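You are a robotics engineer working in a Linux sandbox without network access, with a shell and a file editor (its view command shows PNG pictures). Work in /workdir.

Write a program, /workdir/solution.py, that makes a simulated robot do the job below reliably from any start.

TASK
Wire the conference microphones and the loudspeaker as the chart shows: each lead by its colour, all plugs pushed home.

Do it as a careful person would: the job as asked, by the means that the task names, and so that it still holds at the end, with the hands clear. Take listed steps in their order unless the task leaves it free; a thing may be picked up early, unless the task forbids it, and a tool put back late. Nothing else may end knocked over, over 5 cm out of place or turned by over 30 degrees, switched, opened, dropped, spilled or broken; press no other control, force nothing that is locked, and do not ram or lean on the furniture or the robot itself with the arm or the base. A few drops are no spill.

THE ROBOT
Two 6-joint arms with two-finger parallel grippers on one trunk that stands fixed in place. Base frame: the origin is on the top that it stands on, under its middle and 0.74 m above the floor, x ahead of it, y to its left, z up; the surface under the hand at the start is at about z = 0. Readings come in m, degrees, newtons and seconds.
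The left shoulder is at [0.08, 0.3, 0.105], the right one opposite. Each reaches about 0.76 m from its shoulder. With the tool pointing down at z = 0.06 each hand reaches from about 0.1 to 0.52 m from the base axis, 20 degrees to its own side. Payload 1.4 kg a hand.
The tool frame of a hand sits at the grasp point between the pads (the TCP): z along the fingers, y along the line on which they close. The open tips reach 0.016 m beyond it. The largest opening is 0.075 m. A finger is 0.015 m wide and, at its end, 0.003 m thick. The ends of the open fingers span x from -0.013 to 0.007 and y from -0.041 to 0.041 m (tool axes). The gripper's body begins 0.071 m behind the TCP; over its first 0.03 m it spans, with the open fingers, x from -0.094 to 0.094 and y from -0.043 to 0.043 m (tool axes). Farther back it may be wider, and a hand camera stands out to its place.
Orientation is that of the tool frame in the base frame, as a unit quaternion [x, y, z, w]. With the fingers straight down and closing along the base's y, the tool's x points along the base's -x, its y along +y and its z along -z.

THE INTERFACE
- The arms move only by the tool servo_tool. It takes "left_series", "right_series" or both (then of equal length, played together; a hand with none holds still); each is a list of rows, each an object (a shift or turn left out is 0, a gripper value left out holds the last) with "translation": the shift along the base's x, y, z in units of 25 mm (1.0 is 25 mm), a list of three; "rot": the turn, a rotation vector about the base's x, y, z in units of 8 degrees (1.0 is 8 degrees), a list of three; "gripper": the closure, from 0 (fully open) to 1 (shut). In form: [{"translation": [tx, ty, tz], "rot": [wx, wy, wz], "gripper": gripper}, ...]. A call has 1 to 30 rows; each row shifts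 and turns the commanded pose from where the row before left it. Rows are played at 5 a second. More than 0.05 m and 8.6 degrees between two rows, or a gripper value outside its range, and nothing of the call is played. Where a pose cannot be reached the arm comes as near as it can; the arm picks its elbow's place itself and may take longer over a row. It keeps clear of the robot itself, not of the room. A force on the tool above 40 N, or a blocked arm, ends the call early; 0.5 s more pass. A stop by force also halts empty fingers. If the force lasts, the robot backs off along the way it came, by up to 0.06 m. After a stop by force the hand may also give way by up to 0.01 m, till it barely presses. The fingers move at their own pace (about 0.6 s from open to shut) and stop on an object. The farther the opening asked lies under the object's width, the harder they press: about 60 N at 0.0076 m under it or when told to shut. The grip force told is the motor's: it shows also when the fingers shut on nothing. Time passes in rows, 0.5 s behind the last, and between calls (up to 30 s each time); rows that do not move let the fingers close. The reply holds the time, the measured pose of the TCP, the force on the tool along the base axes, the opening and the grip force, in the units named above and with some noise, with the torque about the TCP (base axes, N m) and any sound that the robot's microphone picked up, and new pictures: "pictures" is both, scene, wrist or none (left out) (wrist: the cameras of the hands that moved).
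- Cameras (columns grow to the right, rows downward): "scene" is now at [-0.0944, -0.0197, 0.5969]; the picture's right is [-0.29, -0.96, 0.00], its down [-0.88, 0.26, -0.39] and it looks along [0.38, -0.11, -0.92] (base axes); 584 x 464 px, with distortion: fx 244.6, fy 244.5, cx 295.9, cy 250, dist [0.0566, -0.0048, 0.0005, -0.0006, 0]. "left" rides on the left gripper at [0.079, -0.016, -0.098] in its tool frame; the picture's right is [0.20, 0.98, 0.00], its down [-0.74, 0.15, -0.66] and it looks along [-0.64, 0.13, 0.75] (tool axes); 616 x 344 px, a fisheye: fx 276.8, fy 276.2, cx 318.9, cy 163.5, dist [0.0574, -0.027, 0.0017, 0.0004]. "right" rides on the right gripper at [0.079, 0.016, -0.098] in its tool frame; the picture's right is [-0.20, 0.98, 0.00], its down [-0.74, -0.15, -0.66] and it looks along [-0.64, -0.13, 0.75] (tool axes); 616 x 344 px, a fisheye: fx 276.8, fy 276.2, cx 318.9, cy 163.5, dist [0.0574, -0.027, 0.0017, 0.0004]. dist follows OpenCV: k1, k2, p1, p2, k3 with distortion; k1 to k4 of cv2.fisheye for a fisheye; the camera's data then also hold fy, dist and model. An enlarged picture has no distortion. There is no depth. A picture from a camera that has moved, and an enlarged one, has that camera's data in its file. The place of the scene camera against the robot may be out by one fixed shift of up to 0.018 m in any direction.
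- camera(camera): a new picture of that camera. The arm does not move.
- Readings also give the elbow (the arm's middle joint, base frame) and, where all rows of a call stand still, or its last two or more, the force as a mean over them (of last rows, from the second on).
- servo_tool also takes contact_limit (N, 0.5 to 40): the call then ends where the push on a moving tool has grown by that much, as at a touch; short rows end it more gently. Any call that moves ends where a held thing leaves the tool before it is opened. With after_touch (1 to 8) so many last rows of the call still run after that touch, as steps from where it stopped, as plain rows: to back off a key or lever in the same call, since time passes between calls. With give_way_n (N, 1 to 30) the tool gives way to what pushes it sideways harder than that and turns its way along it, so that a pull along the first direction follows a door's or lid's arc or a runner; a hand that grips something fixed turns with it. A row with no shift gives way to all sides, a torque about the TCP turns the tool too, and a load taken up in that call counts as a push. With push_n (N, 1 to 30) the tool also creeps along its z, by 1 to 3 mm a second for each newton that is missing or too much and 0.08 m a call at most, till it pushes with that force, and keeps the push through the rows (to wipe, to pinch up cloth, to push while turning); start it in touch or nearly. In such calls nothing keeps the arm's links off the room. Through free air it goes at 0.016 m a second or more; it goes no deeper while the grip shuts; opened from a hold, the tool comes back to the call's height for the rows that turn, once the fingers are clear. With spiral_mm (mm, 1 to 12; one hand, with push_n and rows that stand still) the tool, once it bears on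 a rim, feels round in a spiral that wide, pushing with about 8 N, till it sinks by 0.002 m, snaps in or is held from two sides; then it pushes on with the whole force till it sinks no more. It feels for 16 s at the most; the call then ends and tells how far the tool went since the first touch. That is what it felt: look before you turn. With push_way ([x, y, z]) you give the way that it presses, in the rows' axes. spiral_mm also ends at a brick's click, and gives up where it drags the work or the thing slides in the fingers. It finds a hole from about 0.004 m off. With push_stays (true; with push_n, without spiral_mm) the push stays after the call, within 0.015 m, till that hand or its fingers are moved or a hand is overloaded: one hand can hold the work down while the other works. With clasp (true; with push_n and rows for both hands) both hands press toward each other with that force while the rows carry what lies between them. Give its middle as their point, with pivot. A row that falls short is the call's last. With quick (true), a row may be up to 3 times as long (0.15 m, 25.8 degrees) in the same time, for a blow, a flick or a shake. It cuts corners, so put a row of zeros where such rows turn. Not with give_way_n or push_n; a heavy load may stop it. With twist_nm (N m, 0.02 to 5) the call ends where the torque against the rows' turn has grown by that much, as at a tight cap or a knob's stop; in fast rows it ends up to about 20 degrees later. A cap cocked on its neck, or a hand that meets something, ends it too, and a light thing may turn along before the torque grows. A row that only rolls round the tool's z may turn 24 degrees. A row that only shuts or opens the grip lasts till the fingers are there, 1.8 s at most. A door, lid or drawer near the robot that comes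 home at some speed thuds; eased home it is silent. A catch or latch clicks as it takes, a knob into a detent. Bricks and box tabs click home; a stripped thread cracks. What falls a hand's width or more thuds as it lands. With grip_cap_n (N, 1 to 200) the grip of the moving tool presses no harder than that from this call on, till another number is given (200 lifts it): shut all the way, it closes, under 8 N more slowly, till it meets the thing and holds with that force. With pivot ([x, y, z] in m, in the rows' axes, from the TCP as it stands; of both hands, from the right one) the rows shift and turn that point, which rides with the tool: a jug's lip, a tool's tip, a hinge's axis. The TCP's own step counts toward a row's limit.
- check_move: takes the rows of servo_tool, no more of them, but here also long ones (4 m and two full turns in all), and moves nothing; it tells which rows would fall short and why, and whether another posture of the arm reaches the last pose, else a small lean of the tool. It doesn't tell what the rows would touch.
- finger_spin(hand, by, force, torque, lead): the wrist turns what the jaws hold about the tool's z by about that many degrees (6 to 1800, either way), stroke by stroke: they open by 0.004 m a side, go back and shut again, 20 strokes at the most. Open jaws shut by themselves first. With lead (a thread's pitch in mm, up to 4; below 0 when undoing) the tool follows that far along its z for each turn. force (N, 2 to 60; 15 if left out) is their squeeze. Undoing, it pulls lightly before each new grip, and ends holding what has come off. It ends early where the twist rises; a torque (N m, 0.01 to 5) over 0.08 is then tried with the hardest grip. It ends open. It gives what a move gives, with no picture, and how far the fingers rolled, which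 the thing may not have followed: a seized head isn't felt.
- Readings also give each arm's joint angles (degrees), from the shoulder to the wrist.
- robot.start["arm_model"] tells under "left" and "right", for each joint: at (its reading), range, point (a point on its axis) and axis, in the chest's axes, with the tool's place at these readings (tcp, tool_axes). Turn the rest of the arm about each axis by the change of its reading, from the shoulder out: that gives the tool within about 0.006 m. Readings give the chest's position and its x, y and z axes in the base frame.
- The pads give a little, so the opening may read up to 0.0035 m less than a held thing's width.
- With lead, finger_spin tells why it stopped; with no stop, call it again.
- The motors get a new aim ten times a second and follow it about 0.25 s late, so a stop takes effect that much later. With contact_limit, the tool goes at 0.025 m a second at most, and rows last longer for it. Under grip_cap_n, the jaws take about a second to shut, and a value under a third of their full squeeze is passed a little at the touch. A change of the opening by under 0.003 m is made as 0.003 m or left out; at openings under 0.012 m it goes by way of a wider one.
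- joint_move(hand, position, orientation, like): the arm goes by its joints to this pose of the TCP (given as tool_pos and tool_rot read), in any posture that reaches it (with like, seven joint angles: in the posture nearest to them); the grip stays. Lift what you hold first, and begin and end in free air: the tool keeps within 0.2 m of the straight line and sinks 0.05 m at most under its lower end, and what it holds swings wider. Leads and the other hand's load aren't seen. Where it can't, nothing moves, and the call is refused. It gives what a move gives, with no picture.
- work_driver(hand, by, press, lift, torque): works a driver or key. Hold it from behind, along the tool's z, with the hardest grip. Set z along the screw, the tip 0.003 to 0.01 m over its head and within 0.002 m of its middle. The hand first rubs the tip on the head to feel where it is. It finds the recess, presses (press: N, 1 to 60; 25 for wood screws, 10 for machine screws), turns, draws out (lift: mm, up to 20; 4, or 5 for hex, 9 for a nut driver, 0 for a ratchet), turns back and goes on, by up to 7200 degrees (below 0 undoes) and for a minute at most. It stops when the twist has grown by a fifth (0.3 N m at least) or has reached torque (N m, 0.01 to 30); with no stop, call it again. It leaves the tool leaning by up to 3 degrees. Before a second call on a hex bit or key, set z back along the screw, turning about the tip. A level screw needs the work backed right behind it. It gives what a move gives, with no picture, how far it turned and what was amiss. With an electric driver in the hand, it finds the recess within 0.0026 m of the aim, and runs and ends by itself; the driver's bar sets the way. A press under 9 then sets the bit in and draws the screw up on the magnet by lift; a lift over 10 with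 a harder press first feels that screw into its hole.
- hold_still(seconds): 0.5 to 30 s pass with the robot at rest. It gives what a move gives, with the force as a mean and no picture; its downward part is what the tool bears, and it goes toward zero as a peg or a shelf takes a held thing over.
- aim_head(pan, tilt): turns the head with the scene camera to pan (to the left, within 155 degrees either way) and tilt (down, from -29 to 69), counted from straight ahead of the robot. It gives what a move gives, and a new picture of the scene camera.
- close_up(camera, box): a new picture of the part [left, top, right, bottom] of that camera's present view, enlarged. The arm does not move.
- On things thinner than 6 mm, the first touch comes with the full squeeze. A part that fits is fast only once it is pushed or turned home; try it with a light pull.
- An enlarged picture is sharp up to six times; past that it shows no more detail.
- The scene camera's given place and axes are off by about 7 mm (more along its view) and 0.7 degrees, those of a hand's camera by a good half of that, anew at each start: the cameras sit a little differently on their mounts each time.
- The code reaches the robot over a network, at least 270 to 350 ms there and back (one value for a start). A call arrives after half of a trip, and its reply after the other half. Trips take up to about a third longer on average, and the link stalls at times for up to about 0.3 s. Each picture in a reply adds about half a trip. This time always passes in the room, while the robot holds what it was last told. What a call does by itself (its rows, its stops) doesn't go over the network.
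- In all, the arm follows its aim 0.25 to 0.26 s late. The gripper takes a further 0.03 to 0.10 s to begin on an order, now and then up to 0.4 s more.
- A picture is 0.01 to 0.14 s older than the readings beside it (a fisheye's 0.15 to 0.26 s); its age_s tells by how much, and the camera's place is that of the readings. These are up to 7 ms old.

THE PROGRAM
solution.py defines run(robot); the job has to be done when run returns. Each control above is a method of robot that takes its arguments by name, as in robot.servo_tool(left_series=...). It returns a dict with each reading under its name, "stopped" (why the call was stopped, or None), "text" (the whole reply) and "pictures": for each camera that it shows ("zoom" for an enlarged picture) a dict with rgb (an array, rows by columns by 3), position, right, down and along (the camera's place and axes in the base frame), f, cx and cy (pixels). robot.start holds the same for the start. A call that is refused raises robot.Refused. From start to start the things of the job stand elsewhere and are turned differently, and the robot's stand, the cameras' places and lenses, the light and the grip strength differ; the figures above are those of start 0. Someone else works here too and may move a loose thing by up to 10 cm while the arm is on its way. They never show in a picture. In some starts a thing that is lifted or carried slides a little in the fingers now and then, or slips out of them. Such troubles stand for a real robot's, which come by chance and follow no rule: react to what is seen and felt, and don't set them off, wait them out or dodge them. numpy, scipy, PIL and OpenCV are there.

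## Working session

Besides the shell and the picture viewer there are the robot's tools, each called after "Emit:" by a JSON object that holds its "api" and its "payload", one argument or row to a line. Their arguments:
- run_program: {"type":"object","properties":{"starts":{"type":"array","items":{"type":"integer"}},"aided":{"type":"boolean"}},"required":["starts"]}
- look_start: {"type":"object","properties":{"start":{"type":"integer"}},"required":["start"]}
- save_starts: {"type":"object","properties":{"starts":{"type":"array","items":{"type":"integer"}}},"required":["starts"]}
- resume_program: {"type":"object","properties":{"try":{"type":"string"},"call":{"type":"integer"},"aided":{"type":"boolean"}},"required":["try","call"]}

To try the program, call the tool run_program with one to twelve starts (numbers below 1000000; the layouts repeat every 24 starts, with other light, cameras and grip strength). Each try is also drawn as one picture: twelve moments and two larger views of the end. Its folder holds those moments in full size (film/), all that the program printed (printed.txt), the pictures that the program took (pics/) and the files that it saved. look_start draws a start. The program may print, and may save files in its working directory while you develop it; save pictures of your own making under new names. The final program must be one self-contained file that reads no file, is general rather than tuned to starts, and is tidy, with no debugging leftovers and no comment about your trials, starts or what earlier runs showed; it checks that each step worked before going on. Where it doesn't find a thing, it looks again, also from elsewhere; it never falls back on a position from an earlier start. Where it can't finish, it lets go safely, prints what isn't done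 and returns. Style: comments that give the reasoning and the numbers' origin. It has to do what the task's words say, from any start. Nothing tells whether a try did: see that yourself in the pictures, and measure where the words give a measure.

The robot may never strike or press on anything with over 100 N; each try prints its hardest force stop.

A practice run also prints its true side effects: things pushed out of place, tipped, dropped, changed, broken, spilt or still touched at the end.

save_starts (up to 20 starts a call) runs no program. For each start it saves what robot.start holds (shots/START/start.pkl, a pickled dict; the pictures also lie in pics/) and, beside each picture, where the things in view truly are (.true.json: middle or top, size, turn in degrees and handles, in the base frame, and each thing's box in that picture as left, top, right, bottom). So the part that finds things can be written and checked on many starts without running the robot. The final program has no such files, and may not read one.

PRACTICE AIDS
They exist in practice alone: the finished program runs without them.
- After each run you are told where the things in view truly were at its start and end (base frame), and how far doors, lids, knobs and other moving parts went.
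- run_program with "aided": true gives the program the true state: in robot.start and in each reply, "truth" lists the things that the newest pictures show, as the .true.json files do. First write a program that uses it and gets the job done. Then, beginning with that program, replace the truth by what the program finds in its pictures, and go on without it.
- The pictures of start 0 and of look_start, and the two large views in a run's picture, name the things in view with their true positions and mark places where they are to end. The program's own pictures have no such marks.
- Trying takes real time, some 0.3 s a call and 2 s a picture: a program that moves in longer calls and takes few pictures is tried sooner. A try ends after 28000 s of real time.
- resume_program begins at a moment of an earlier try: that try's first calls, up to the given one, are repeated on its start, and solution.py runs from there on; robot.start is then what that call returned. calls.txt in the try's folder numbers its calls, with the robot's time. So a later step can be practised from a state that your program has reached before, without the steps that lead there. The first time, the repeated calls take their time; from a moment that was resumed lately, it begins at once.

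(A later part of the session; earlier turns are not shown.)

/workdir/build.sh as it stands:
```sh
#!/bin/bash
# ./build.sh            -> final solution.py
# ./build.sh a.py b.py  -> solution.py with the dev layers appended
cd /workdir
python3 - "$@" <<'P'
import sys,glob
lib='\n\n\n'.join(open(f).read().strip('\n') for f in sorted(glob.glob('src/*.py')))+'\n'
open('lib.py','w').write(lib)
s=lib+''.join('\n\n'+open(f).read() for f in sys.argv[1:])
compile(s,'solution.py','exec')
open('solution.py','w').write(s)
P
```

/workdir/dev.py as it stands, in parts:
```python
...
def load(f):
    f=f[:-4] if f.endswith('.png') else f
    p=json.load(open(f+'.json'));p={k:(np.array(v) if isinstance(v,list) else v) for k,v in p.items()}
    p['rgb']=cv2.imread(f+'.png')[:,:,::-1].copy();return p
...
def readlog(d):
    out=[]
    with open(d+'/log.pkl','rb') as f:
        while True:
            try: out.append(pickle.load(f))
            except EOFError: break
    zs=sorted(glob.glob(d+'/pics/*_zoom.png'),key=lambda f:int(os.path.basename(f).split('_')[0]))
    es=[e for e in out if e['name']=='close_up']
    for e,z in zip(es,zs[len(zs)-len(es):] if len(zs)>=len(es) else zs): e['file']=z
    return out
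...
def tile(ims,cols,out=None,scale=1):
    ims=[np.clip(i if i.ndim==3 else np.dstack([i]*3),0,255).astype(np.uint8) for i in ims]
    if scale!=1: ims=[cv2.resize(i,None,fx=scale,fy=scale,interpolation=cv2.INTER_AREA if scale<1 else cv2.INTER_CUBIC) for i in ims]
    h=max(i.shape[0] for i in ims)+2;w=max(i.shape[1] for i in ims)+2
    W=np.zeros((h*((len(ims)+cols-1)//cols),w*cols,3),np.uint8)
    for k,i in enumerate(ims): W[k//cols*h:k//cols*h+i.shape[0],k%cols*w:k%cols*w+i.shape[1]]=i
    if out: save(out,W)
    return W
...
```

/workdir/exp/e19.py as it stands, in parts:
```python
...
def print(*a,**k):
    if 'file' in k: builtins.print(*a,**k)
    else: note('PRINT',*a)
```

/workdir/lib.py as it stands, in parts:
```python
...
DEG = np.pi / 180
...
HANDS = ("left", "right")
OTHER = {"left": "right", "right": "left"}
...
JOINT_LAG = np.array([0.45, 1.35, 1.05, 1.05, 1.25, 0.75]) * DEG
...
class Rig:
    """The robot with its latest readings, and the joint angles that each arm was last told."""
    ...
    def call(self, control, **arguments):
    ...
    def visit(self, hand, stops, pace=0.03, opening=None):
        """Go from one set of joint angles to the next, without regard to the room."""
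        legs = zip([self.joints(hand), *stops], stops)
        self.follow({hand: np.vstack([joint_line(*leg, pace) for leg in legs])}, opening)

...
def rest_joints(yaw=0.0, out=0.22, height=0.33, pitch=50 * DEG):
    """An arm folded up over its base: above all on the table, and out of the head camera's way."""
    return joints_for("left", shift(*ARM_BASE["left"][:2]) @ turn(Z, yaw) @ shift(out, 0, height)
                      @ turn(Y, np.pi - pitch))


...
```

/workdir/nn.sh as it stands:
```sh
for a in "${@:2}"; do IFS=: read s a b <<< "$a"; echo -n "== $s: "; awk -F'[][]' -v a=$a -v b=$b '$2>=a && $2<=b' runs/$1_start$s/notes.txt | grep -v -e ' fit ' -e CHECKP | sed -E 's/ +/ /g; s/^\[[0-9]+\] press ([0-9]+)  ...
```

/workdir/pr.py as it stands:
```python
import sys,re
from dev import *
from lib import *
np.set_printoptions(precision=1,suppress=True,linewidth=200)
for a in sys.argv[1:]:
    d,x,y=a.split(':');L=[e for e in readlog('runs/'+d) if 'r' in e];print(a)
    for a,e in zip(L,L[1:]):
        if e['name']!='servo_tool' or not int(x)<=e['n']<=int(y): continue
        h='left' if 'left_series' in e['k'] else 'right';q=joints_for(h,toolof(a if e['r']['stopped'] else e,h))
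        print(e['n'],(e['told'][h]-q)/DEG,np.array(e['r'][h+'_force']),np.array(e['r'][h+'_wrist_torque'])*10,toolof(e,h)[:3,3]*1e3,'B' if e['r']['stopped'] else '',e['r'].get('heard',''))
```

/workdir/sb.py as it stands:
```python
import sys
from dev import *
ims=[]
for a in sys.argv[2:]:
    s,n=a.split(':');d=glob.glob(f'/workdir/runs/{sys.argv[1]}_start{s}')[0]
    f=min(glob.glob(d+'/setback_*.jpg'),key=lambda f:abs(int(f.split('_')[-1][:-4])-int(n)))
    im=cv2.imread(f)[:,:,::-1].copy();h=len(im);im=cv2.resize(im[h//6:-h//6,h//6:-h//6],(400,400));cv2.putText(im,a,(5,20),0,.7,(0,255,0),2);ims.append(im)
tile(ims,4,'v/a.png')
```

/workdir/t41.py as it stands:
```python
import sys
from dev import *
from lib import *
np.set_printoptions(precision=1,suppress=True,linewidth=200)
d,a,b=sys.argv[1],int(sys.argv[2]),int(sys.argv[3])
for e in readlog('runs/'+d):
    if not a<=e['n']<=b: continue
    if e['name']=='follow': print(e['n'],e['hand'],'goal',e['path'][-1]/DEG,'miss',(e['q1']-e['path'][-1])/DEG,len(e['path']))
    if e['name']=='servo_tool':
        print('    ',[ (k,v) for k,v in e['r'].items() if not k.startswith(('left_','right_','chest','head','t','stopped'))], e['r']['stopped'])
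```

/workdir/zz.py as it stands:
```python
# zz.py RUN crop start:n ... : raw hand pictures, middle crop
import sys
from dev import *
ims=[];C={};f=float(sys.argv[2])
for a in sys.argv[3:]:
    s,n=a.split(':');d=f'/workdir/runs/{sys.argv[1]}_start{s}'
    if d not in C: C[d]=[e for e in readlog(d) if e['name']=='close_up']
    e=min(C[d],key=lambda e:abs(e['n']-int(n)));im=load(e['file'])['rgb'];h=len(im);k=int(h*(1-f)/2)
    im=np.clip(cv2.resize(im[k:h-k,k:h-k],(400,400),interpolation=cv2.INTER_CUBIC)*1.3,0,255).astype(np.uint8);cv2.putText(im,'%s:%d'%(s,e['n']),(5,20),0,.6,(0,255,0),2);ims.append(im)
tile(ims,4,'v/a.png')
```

View /workdir/v/a.png

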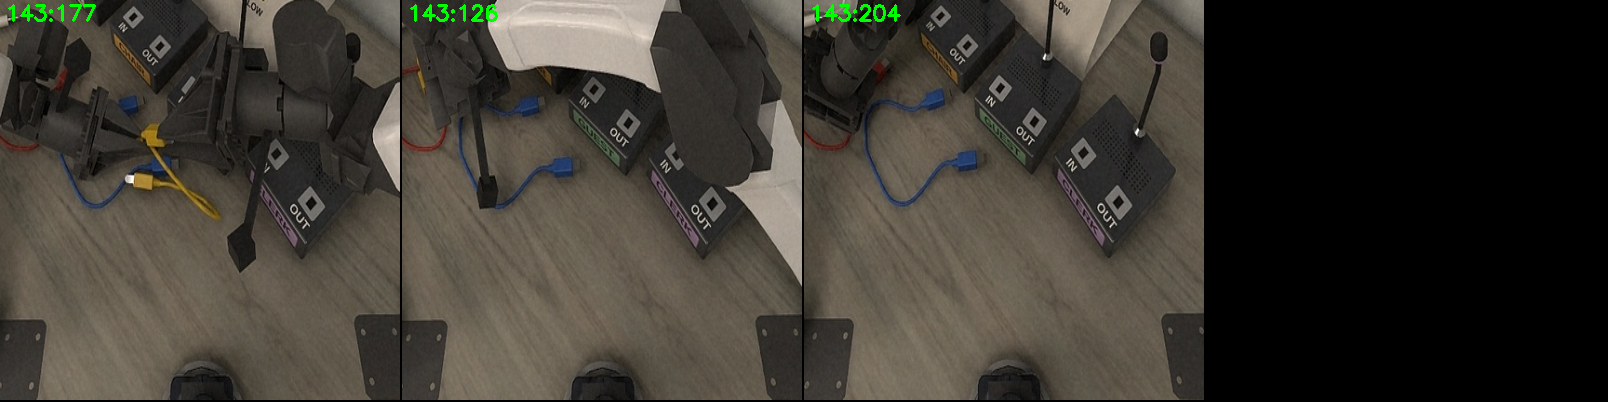

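```bash
cd /workdir && ./nn.sh 037 120:195:262 120:325:482 | fold -w 220; python pr.py 037_start120:218:229; grep -n -i -a -e pop -e snap -e thud runs/037_start120/calls.txt | head
```

```text
== 120: [196] take left nose 10.4 [-24.8 -2.1 27.3] lean -150 [197] travel_together 14 rows [198] run t=446 [199] tip [-55.1 -8.1 34.2] axis [-1.6 -4.2] [202] tip [2.1 3.4 3.1] axis [2.6 -0.1] [204] tip [4.8 -1.9 1.1] ax
is [3.8 -0.6] [206] tip [4.6 -0.8 3.7] axis [4.2 -0.2] [208] tip [10.1 1.5 0.7] axis [9.5 1. ] [210] tip [-0.6 0.6 -1.8] axis [-0.8 -0.1] [214] tip [-3.7 -0.7 6.4] axis [-1.6 -0.3] [214] NOT HOME ('CHAIR', 'OUT') t=477 [
217] tip [3.3 -1.1 9.9] axis [1.8 -0.1] [219] tip [7.2 0.2 6.4] axis [2.8 -0.3] [221] tip [12.6 1. 0.6] axis [6. 0.1] [223] tip [-0.4 0.6 -2.1] axis [-0.1 0.2] [225] EXTRA None {'heard': 'snap'} p20:68.2 [226] HOME ('CHA
IR', 'OUT') t=503 [226] let_go right t=503 [229] pass_to right body t=510 [237] take right body 14.0 [-1. -2. 9.7] lean 129 [237] let_go left t=530 [240] run t=540 [243] tip [-55.6 -36.4 40.3] axis [-1.5 -2.5] [246] tip 
[8.8 -0.8 11.2] axis [4.2 -0.5] [248] tip [6.4 -0.2 -0.2] axis [8.8 -0.7] [250] tip [-0.7 0.3 -3.6] axis [-1.6 0.1] [252] EXTRA None {'heard': 'snap'} p20:66.4 [253] HOME ('GUEST', 'IN') t=574 [253] let_go right t=574 [2
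60] REVIEW CHAIR 8 mm 4 deg set() [262] CONNECT white t=583 
== 120: [325] run t=750 [326] tip [-59.6 2.5 41.6] axis [-1.2 -3.3] [329] tip [6.6 -4.5 9.5] axis [-0.4 0.5] [331] tip [7.6 -1.1 1.3] axis [-0.4 0.3] [333] tip [7.7 -1.4 0.5] axis [0.2 -0. ] [335] tip [-0.9 -0.1 -9. ] ax
is [0.3 -0.7] p20:67.0 p20:65.0 p20:64.6 p20:65.7 p20:65.7 p20:65.9 p20:66.0 p20:65.4 p25:63.6 p25:63.2 p25:63.0 p25:59.3 p25:58.8 p25:58.9 p25:59.8 p25:62.7 p32:58.0 p32:57.4 p32:57.1 p32:56.8 p32:56.7 p32:56.6 p32:56.6
 p32:57.0 [364] tip [-4.5 -3.1 9.4] axis [-1. 0.4] [364] NOT HOME ('CONTROL', 'SPEAKER') t=824 [367] tip [4.4 -0.2 10.3] axis [-0.3 -0.3] [369] tip [5. -1.6 0.6] axis [0.2 -0.4] [371] tip [-1.2 -0. -9.7] axis [0.3 -0.4] 
p20:65.3 p20:64.1 p20:63.5 p20:64.2 p20:64.1 p20:64.3 p20:64.1 p20:64.4 p25:62.2 p25:61.7 p25:61.5 p25:59.2 p25:57.9 p25:57.8 p25:58.7 p25:61.2 p32:56.9 p32:56.1 p32:55.7 p32:55.0 p32:54.9 p32:54.8 p32:54.9 p32:55.2 [400
] tip [-2.4 -6. 12.5] axis [-0.9 -0.1] [400] NOT HOME ('CONTROL', 'SPEAKER') t=890 [403] tip [3.6 -3.6 11.5] axis [-0.3 -0.9] [405] tip [4. 0.8 3.1] axis [-0.2 0.1] [407] tip [4. -0.3 5.8] axis [-0.3 -0.1] [409] tip [6. 
1.4 -0.1] axis [-0.1 -0. ] [411] tip [-0.1 0.2 -10.1] axis [0.3 -0.6] p20:63.1 p20:63.1 p20:62.4 p20:62.3 p20:62.4 p20:62.3 p20:62.4 p20:63.3 p25:60.6 p25:60.3 p25:60.1 p25:56.9 p25:55.8 p25:56.1 p25:56.8 p25:59.0 p32:57
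.1 p32:54.3 p32:53.6 p32:53.1 p32:52.9 p32:52.8 p32:52.9 p32:53.6 [440] tip [-0.8 -2.9 14.5] axis [-1.4 -0.2] [440] NOT HOME ('CONTROL', 'SPEAKER') t=960 [443] tip [8.1 1.6 7.6] axis [-0.1 -0. ] [445] tip [4.7 0.5 3.3] a
xis [-0.3 0.3] [447] tip [5.6 -0.1 0.1] axis [-0.1 0.2] [449] tip [-0.7 0.2 -9.9] axis [0.1 -0. ] p20:68.2 p20:67.2 p20:66.4 p20:60.9 p20:60.6 p20:60.7 p20:60.7 p20:61.5 p25:58.5 p25:58.4 p25:58.3 p25:55.7 p25:54.8 p25:5
5.3 p25:55.8 p25:58.2 p32:54.9 p32:53.2 p32:52.8 p32:52.8 p32:52.6 p32:52.6 p32:52.5 p32:53.2 [478] tip [6.1 -3.1 19.1] axis [0.7 -0.8] [478] NOT HOME ('CONTROL', 'SPEAKER') t=1029 [478] SETBACK the white plug does not s
nap into CONTROL SPEA [479] PRINT Setback with the white lead: the white plug does [479] lay_down left t=1029 [480]  force on the tool passed its limit at 57 N (the readi [480] let_go left t=1036 
037_start120:218:229
218 [-0.1  0.1  0.2 -0.2  0.2 -0.1] [-0.4  0.6 -0.2] [-0.4 -0.2  0.5] [ 434.9 -129.5   93.8]  
220 [-0.   1.7  2.2  0.7  0.9  0.2] [-0.2  1.6  9.2] [-1.5  2.4  0.2] [ 437.4 -128.1   86.6]  
222 [-0.3  2.7  0.5  6.2  2.6  1.2] [-2.3 -1.   1.5] [ 0.2 -2.4 -0.5] [ 428.3 -128.8   82.8]  
224 [0.5 3.8 2.8 3.6 0.8 0.4] [-0.7 -0.3 11.5] [-0.5  1.3  0. ] [ 427.6 -127.2   76.7]  
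225 [-0.6  5.4  3.9 11.3  2.3  1.4] [-4.2  0.8 13.2] [ 0.6 -3.  -0.5] [ 426.9 -129.7   68.2]  snap
226 [-0.   0.3  0.5  0.1  0.5  0.2] [-1.3 -0.8  1.7] [ 0.8 -1.   0. ] [ 430.2 -129.1   73.8]  
227 [-0.   0.3  0.6  0.   0.5  0.2] [ 1.4 -0.1 -0.1] [0.1 0.2 0.3] [ 430.2 -129.    74. ]  
228 [ 0.4 -0.5 -0.2 -0.7 -0.1  0. ] [-0.2 -1.  -3.4] [0.3 0.6 0.3] [ 389.3 -135.   113.9]  
229 [-0.3 -0.3  2.1  1.7 -0.3  1.7] [ 0.4 -1.4  1.4] [0.3 0.3 0.2] [ 286.7 -296.7  345.9]  
```

```bash
cd /workdir && python pr.py 037_start120:336:362 | sed -E 's/ +/ /g'; for s in 121 123 127 122 135; do grep -a -A60 "CONNECT white" runs/037_start$s/notes.txt >/dev/null; done; cat > pushes.py <<'E'
import sys,glob,re
from collections import defaultdict
R=defaultdict(list)
for d in sorted(glob.glob('/workdir/runs/'+sys.argv[1]+'*')):
    k=0
    for l in open(d+'/notes.txt'):
        if ' press ' in l: k+=1
        m=re.match(r"\[(\d+)\] (NOT )?HOME \('(\w+)', '(\w+)'",l)
        if m: R[m[3]+'.'+m[4]].append('%d'%k+('x(%s:%s)'%(d.split('start')[1],m[1]) if m[2] else ''));k=0
for k,v in R.items(): print(k,*v)
E
python pushes.py 037
```

```text
037_start120:336:362
336 [ 0.6 4.3 2.9 1.1 -0.6 -0.4] [-4. -0.6 16. ] [0.9 0.8 1.1] [429. 138.6 75.3] 
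337 [-0.5 5.6 3.3 7.8 -0.6 1.3] [-0.6 1.5 14.6] [ 0.5 -0.5 -1. ] [426.3 135.8 67. ] 
338 [-0.8 4.3 4.8 7.3 -1.3 1.2] [ 5.5 -0.8 18.2] [ 2.5 5.4 -0.1] [422.9 136.3 65. ] 
339 [-0.7 4.5 5. 8.6 -1.9 -0.7] [ 6.7 -1.1 20. ] [1.3 4.7 0.7] [422.2 136. 64.6] 
340 [ 0.4 6.7 3.6 9.2 -3.8 0.1] [-3.6 1.5 18.7] [ 1. -5.3 0.4] [426.5 137.1 65.7] 
341 [ 0.6 6.7 3.5 7.4 -3.2 1.8] [-4.7 1.2 18.6] [ 2.2 -5.6 -1.1] [427. 137.3 65.7] 
342 [ 0.6 6.8 3.1 6.8 -3.1 1.6] [-4.3 0.7 18.6] [ 1.8 -5.4 -0.9] [427.3 137.2 65.9] 
343 [ 0.6 6.5 3.4 5.2 -2.9 1.4] [-4.4 1.8 18.8] [ 1.3 -5.3 -0.7] [427.9 137.1 66. ] 
344 [-0.6 4.8 4.2 5.5 -0.8 0.8] [ 5.1 0.5 19.1] [ 1. 4.7 -0.5] [424.5 135.6 65.4] 
345 [-0.8 5.8 5.7 7.9 -1.7 -0.5] [ 3.3 0.4 23.7] [-0.3 4.3 0.5] [422.6 135.9 63.6] 
346 [-0.9 5.7 6.1 9.3 -1.7 -0.2] [ 5.4 -2.1 22.9] [1.4 5.1 0.7] [422.1 136. 63.2] 
347 [-0.9 5.7 6.4 10.5 -2.3 1.4] [ 6.1 -0.5 23.9] [ 2.7 4.6 -0.3] [421.7 135.7 63. ] 
348 [ 0.4 7.3 4.7 10.4 -4.5 -0.1] [-3.2 1.3 21.4] [ 0.8 -5.6 0.7] [424.5 137.5 59.3] 
349 [ 0.6 7.9 4.6 9.2 -3.9 1.6] [-4. 0.5 23.2] [ 2.4 -6.3 -0.8] [424.5 137.8 58.8] 
350 [ 0.6 7.9 4.6 7.8 -3.7 1.6] [-4.5 1.8 22.8] [ 1.4 -6.1 -0.9] [425.3 137.9 58.9] 
351 [ 0.6 7.8 4.6 6.2 -3.4 0.5] [-4.7 1.6 23.5] [ 0.8 -5.6 0.5] [426.2 137.5 59.8] 
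352 [-0.7 6.3 5.8 6.2 -1. 1.3] [ 3.5 -1.1 24.3] [ 1.9 4.4 -0.6] [423.2 136.1 62.7] 
353 [-0.9 7.1 7.3 10.3 -2.5 1.2] [ 6.4 -1.1 28.3] [ 1.5 3.9 -0.8] [421.4 135.9 58. ] 
354 [-0.8 7.7 7.4 12.3 -3. -0.2] [ 6.6 -0.4 29.3] [1.3 4.1 1. ] [420.6 135.7 57.4] 
355 [-0.9 7.6 7.9 13.5 -3.2 -0. ] [ 6.7 -1.7 28.7] [1.6 3.6 1.2] [420.2 135.7 57.1] 
356 [ 0.5 9.8 5.4 10.5 -4.5 1.6] [-7.1 1.6 27.3] [ 1.9 -5.4 -0.1] [423.4 137.7 56.8] 
357 [ 0.8 10.1 5.4 10.6 -4.6 -0.2] [-6.2 1.5 29.3] [ 1.1 -6.2 0.8] [423.7 137.8 56.7] 
358 [ 0.6 10.1 5.5 10.1 -4.3 1.9] [-6.3 1.5 28.6] [ 3. -6.5 -0.8] [423.9 137.8 56.6] 
359 [ 0.5 9.9 5.6 8.1 -4. 1.8] [-5.7 1.1 28.2] [ 1.9 -5.7 -0.5] [424.4 137.9 56.6] 
360 [-0.6 7.8 7.2 8.5 -1.9 1.2] [ 5.4 0.1 29.8] [ 2.2 3.3 -0.4] [421.7 135.9 57. ] 
361 [-0.1 1.1 0.3 0.8 -0.7 0.1] [ 0. -0.7 6. ] [1.2 2. 0.7] [428.1 135.9 67.3] 
362 [-0.4 -1.2 -1.6 1.4 0.8 0.9] [ 0.2 0.9 -3.6] [-0.4 -0.5 -0.6] [425.5 133.2 104.1] 
CHAIR.IN 1 1 1 1 1 1 1 0 1 1 1
CONTROL.MICS 1 1 1 1 1 1 1 1 1 1 1
CHAIR.OUT 0x(120:214) 1 1 1 1 1 1 1 1 2
GUEST.IN 1 1 0 1 1 1 1 1 2
CONTROL.SPEAKER 24x(120:364) 24x(120:400) 24x(120:440) 24x(120:478) 0x(120:569) 1 0x(121:313) 2 4 0x(123:444) 1 1 0x(127:378) 4 1 1 1 1
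SPEAKER.IN 2 1 4 1 1 1 2 1 1 0
GUEST.OUT 1 1 1 1 2 1 1 1 0x(135:481) 4 2
CLERK.IN 1 1 1 1 1 1 1 1 1
```

```bash
cd /workdir && ls runs/037_start120/film | tr '\n' ' '; python zz.py 037 .8 120:335 120:371 120:449 120:580; cp v/a.png v/b.png; python sb.py 037 120:479 121:146 123:199 123:295; python - <<'E'
import cv2,numpy as np
cv2.imwrite('/workdir/v/a.png',np.vstack([cv2.imread('/workdir/v/b.png'),cv2.imread('/workdir/v/a.png')]))
E
./nn.sh 037 120:285:325 120:555:584 | fold -w 220; python pr.py 037_start120:579:583 037_start120:334:334
```

```text
00_0s.png 01_35s.png 02_88s.png 03_135s.png 04_232s.png 05_329s.png 06_511s.png 07_706s.png 08_873s.png 09_1019s.png 10_1268s.png 11_1409s.png == 120: [302] take left body 13.0 [3.3 -0. 8. ] lean 115 [302] let_go right t=676 [306] lay_out left t=686 [314] loose [236 23 7](-120,5,0) [314] pick right nose cost 0.0 lean -150 t=720 [323] take right nose 4.7 [-26.2 
-0.4 29. ] lean -150 [324] travel_together 13 rows [325] run t=750 
== 120: [555] run t=1227 [556] tip [-61.2 0. 39.5] axis [-1.7 -3.7] [559] tip [6.1 -6.3 9.2] axis [-1.1 -0.8] [561] tip [5.9 -0.4 1.1] axis [-0.8 -0. ] [563] tip [6.4 -0.5 1. ] axis [0. 0.3] [565] tip [2.4 0.1 0.9] axis 
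[-1.8 -0.3] [569] tip [2.2 0.2 6.6] axis [-0.8 -0.1] [569] NOT HOME ('CONTROL', 'SPEAKER') t=1258 [572] tip [7.8 -1.6 11.4] axis [0.8 -0.4] [574] tip [8.7 2.3 3.9] axis [-0.1 0. ] [576] tip [5.1 1.4 1.1] axis [-0.5 0.4] 
[578] tip [6. -0. 0.6] axis [-0.2 0.1] [580] tip [-2.3 -0.3 -8. ] axis [-0. -0.1] [582] EXTRA None {'heard': 'snap'} p20:57.9 [583] HOME ('CONTROL', 'SPEAKER') t=1285 [583] let_go left t=1285 
037_start120:579:583
579 [ 0.4  2.2  0.3  3.1 -1.2 -1. ] [-2.5  0.8 -0.3] [ 0.1 -1.7  0.8] [427.3 134.7  81.7]  
581 [ 0.7  4.   3.8  1.8 -1.4 -1. ] [-2.3 -1.9 14.7] [0.6 2.3 0.4] [426.9 134.7  70.3]  
582 [-0.4  4.9  3.6 11.8 -2.2  0.7] [ 1.   1.3 12. ] [-1.  -1.1 -1.2] [423.8 132.2  57.9]  snap
583 [-0.1  0.2  0.2  0.6 -0.6 -0. ] [ 0.2  1.8 -2. ] [-0.2 -1.4 -0.8] [427.8 132.5  61.6]  
037_start120:334:334
334 [ 0.3  2.2 -0.1  3.  -0.8 -0.8] [-2.8  0.4  1.8] [ 0.  -1.4  0.7] [429.3 138.7  85.9]  
```

View /workdir/v/a.png

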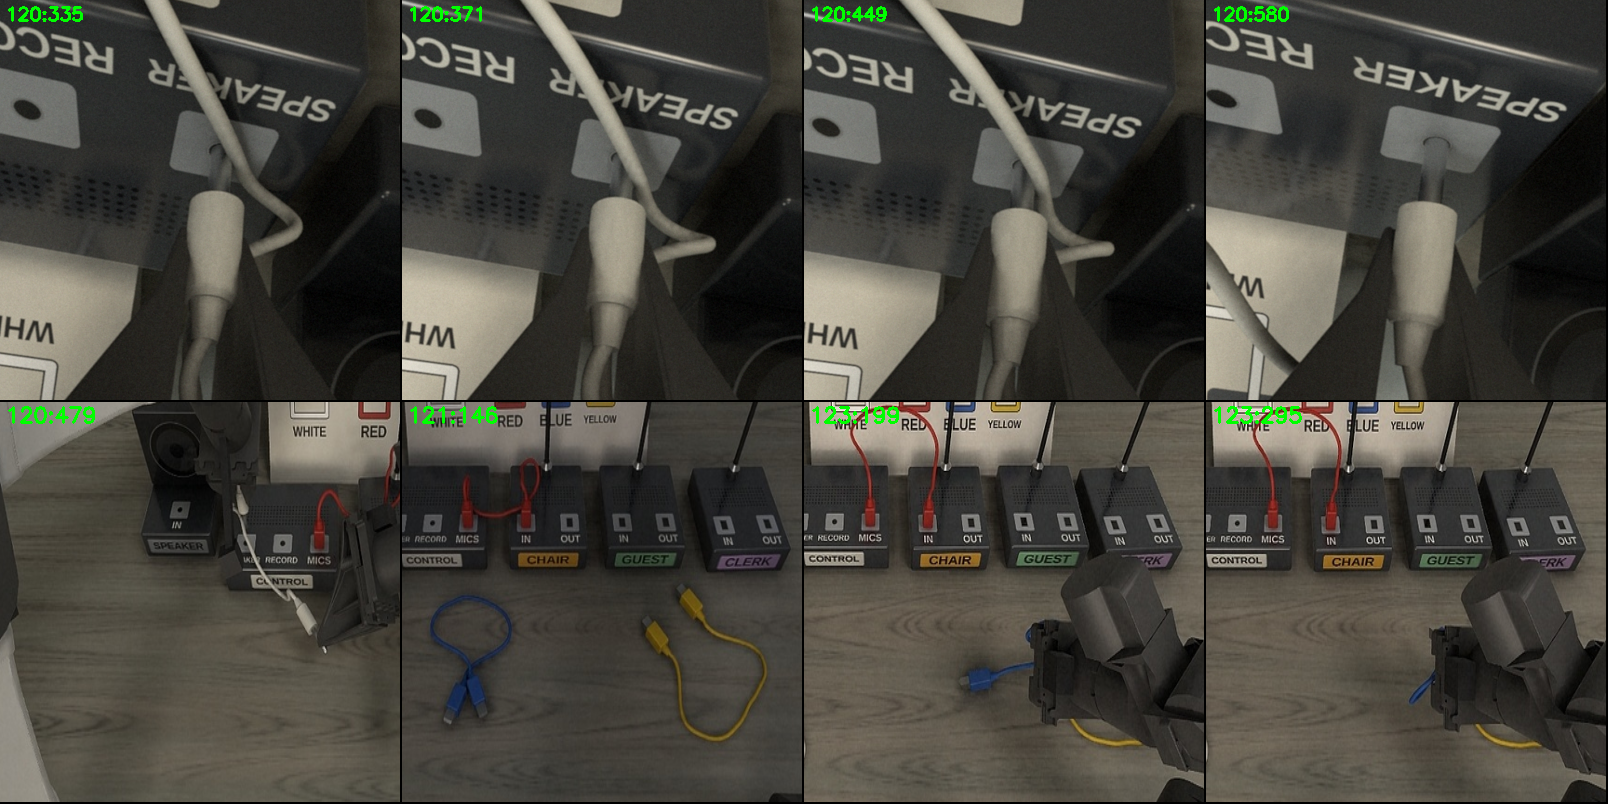

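```bash
cd /workdir && cat > lays.py <<'E'
# lays.py RUN start:call(of lay_out)... : last pass picture, picture before lay-out, head picture after, next hand picture
import sys
from dev import *
ims=[];C={};S=250
for a in sys.argv[2:]:
    s,n=a.split(':');n=int(n);d=f'/workdir/runs/{sys.argv[1]}_start{s}'
    if d not in C: C[d]=[e for e in readlog(d) if e['name']=='close_up']
    E=[e for e in C[d] if e['n']<=n and e['k']['camera']!='scene'];h=E[-1]['k']['camera'];A=[e for e in C[d] if e['n']>n]
    for e in [E[-4],E[-2],E[-1],A[0],[e for e in A if e['k']['camera']==h][0]]:
        im=np.clip(cv2.resize(load(e['file'])['rgb'],(S,S),interpolation=cv2.INTER_AREA)*1.3,0,255).astype(np.uint8);cv2.putText(im,'%s:%d'%(s,e['n']),(5,15),0,.5,(0,255,0),1);ims.append(im)
tile(ims,5,'v/a.png')
E
grep -a lay_out runs/037_start{120,122,123,127,128,131,135}/notes.txt | sed -E 's/runs.037_start//; s/.notes.txt:\[/:/; s/\] lay_out (.).*/\1/' | tr '\n' ' '
```

```text
120:70l 120:179r 120:306l 120:533l 122:71l 122:81l 122:205r 122:318l 122:437r 123:62r 123:190r 123:200r 123:208r 123:216r 123:224r 123:286r 123:296r 123:304r 123:312r 123:320r 123:408l 123:527r 127:65l 127:78l 127:86l 127:94l 127:113l 127:222r 127:342l 127:462r 128:66l 128:76l 128:84l 128:92l 128:218r 128:412l 128:529r 131:72l 131:199r 131:320l 131:428r 131:438r 131:446r 131:454r 131:462r 131:508r 131:518r 131:526r 131:548r 131:551r 135:66l 135:75l 135:221r 135:330l 135:446r 
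```

```bash
cd /workdir && python lays.py 037 123:190 123:286 131:428 128:66 122:71 127:65
```

```text
(no output)
```

View /workdir/v/a.png

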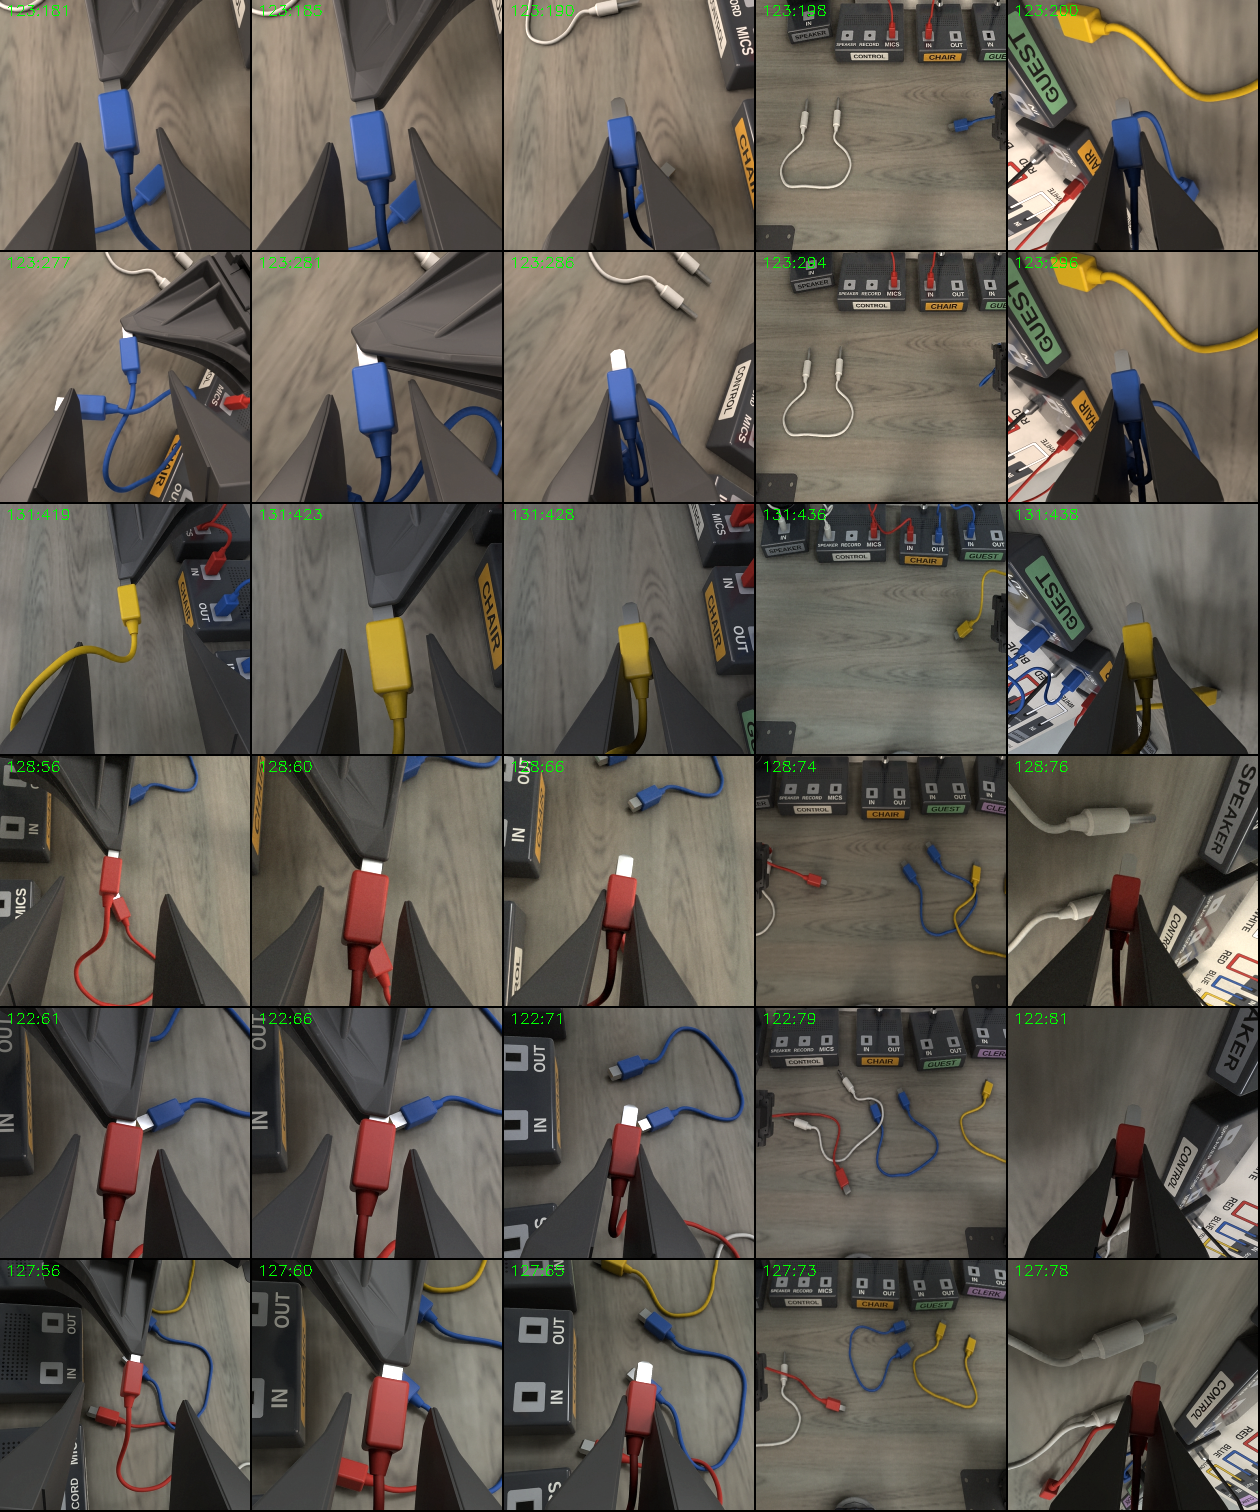

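```bash
cd /workdir && python t41.py 037_start128 66 74 | grep goal; python t41.py 037_start123 190 198 | grep goal; cat > exp/e24.py <<'E'
import pickle
RUN,N,M='037_start128',69,73
def run(robot):
    np.set_printoptions(precision=1,suppress=True,linewidth=200)
    L={}
    with open('/workdir/runs/%s/log.pkl'%RUN,'rb') as f:
        while True:
            e=pickle.load(f)
            if 'told' in e: L[e['n']]=e
            if e['n']>M: break
    e=L[N];w='left' if 'left_series' in L[M]['k'] else 'right';h=OTHER[w];s=1 if h=='right' else -1
    rig=Rig.__new__(Rig);rig.robot=robot;rig.reading=e['r'];rig.told=e['told'];rig.cameras={};rig.snaps=0;rig.lag=dict.fromkeys(HANDS,JOINT_LAG)
    q=rest_joints(s*40*DEG,.3,.3,40*DEG);q[5]=0
    rig.visit(h,[rest_joints(s*62*DEG,.22,.25,45*DEG)],opening=.075)
    ims=[]
    def shot(): ims.append(np.array(robot.camera(camera=h)['pictures'][h]['rgb'])[:,140:480])
    shot()
    for n in range(N+1,M+1):
        e=L[n]
        if e['name']=='servo_tool':
            R=e['k'][w+'_series']
            for k in range(0,len(R),10):
                robot.servo_tool(**{w+'_series':R[k:k+10]});shot()
        elif e['name']=='hold_still': robot.hold_still(seconds=2);shot()
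    while len(ims)%5: ims.append(0*ims[0])
    cv2.imwrite('side.png',np.vstack([np.hstack(ims[k:k+5]) for k in range(0,len(ims),5)])[:,:,::-1])
E
sed -i 's/,69,73/,67,73/' exp/e24.py; ./build.sh exp/e24.py
```

```text
67 left goal [-40.   11.4  95.4  73.2  -0.   95.5] miss [-0.   0.4 -0.6  0.1 -0.   0.3] 9
68 left goal [-40.   11.4  95.4  73.2  -0.  -76.9] miss [ 0.1  0.5 -0.5  0.4  0.  -0.3] 25
70 left goal [-74.5  10.5  61.7  48.    6.2 -76.9] miss [ 0.3  0.5 -0.6  1.4 -0.2  0.3] 28
73 left goal [-33.7 -50.4 158.2  36.5  13.9 -62.1] miss [-0.5 -1.  -0.8  0.9  0.4 -0.5] 38
191 right goal [ 30.    4.9 102.9  72.2  -0.  -93.8] miss [ 0.   0.2 -0.1  0.1  0.5  0.2] 9
192 right goal [ 30.    4.9 102.9  72.2  -0.   71.7] miss [-0.1  0.2 -0.2  0.2 -0.1 -0.1] 24
194 right goal [74.  15.5 54.4 50.3 -5.8 71.7] miss [-0.2  0.7 -1.5  1.7  0.4 -0.3] 32
197 right goal [ 36.8 -49.8 157.5  36.4 -13.3  57.4] miss [ 0.4 -0.1 -0.2  0.3 -0.2 -0.1] 38
```

Emit:
{"api": "resume_program", "payload": {
  "try": "037_start128",
  "call": 67
}}

```text
start 128: the program ran to its end; ended at 173 s after 28 calls; force stops 0; side effects: conf red a is still touched; conf red lead is still touched; picture: runs/038_start128/film.png
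truly, at the start (base frame, m): white lead middle [0.199, 0.259, 0.003]; white plug middle [0.295, 0.289, 0.008], turned -93.0 degrees; white plug middle [0.286, 0.22, 0.008], turned -93.0 degrees; red lead middle [0.206, 0.115, 0.003]; red plug middle [0.301, 0.138, 0.008], turned -98.0 degrees; red plug middle [0.288, 0.067, 0.008], turned -98.0 degrees; blue lead middle [0.21, -0.177, 0.003]; blue plug middle [0.266, -0.098, 0.008], turned -57.0 degrees; blue plug middle [0.305, -0.158, 0.008], turned -59.0 degrees; yellow lead middle [0.166, -0.253, 0.004]; yellow plug middle [0.262, -0.247, 0.008], turned -109.0 degrees; yellow plug middle [0.24, -0.316, 0.008], turned -107.0 degrees; loudspeaker middle [0.476, 0.295, 0.076], turned -83.0 degrees; clerk microphone middle [0.46, -0.35, 0.115], turned -101.0 degrees; control unit middle [0.463, 0.13, 0.021], turned -90.0 degrees; guest microphone middle [0.463, -0.2, 0.115], turned -90.0 degrees
truly, at the end (base frame, m): white lead middle [0.198, 0.261, 0.003]; white plug middle [0.295, 0.307, 0.008], turned -81.0 degrees; white plug middle [0.286, 0.22, 0.008], turned -93.0 degrees; red lead middle [0.309, 0.189, 0.033]; red plug middle [0.299, 0.285, 0.02], turned 116.0 degrees; red plug middle [0.249, 0.096, 0.008], turned -42.0 degrees; blue lead middle [0.21, -0.177, 0.003]; blue plug middle [0.266, -0.098, 0.008], turned -57.0 degrees; blue plug middle [0.305, -0.158, 0.008], turned -59.0 degrees; yellow lead middle [0.166, -0.253, 0.004]; yellow plug middle [0.262, -0.247, 0.008], turned -109.0 degrees; yellow plug middle [0.24, -0.316, 0.008], turned -107.0 degrees; loudspeaker middle [0.476, 0.295, 0.076], turned -83.0 degrees; control unit middle [0.463, 0.13, 0.021], turned -90.0 degrees; chair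 microphone middle [0.451, -0.051, 0.115], turned -91.0 degrees; guest microphone middle [0.463, -0.2, 0.115], turned -90.0 degrees
```

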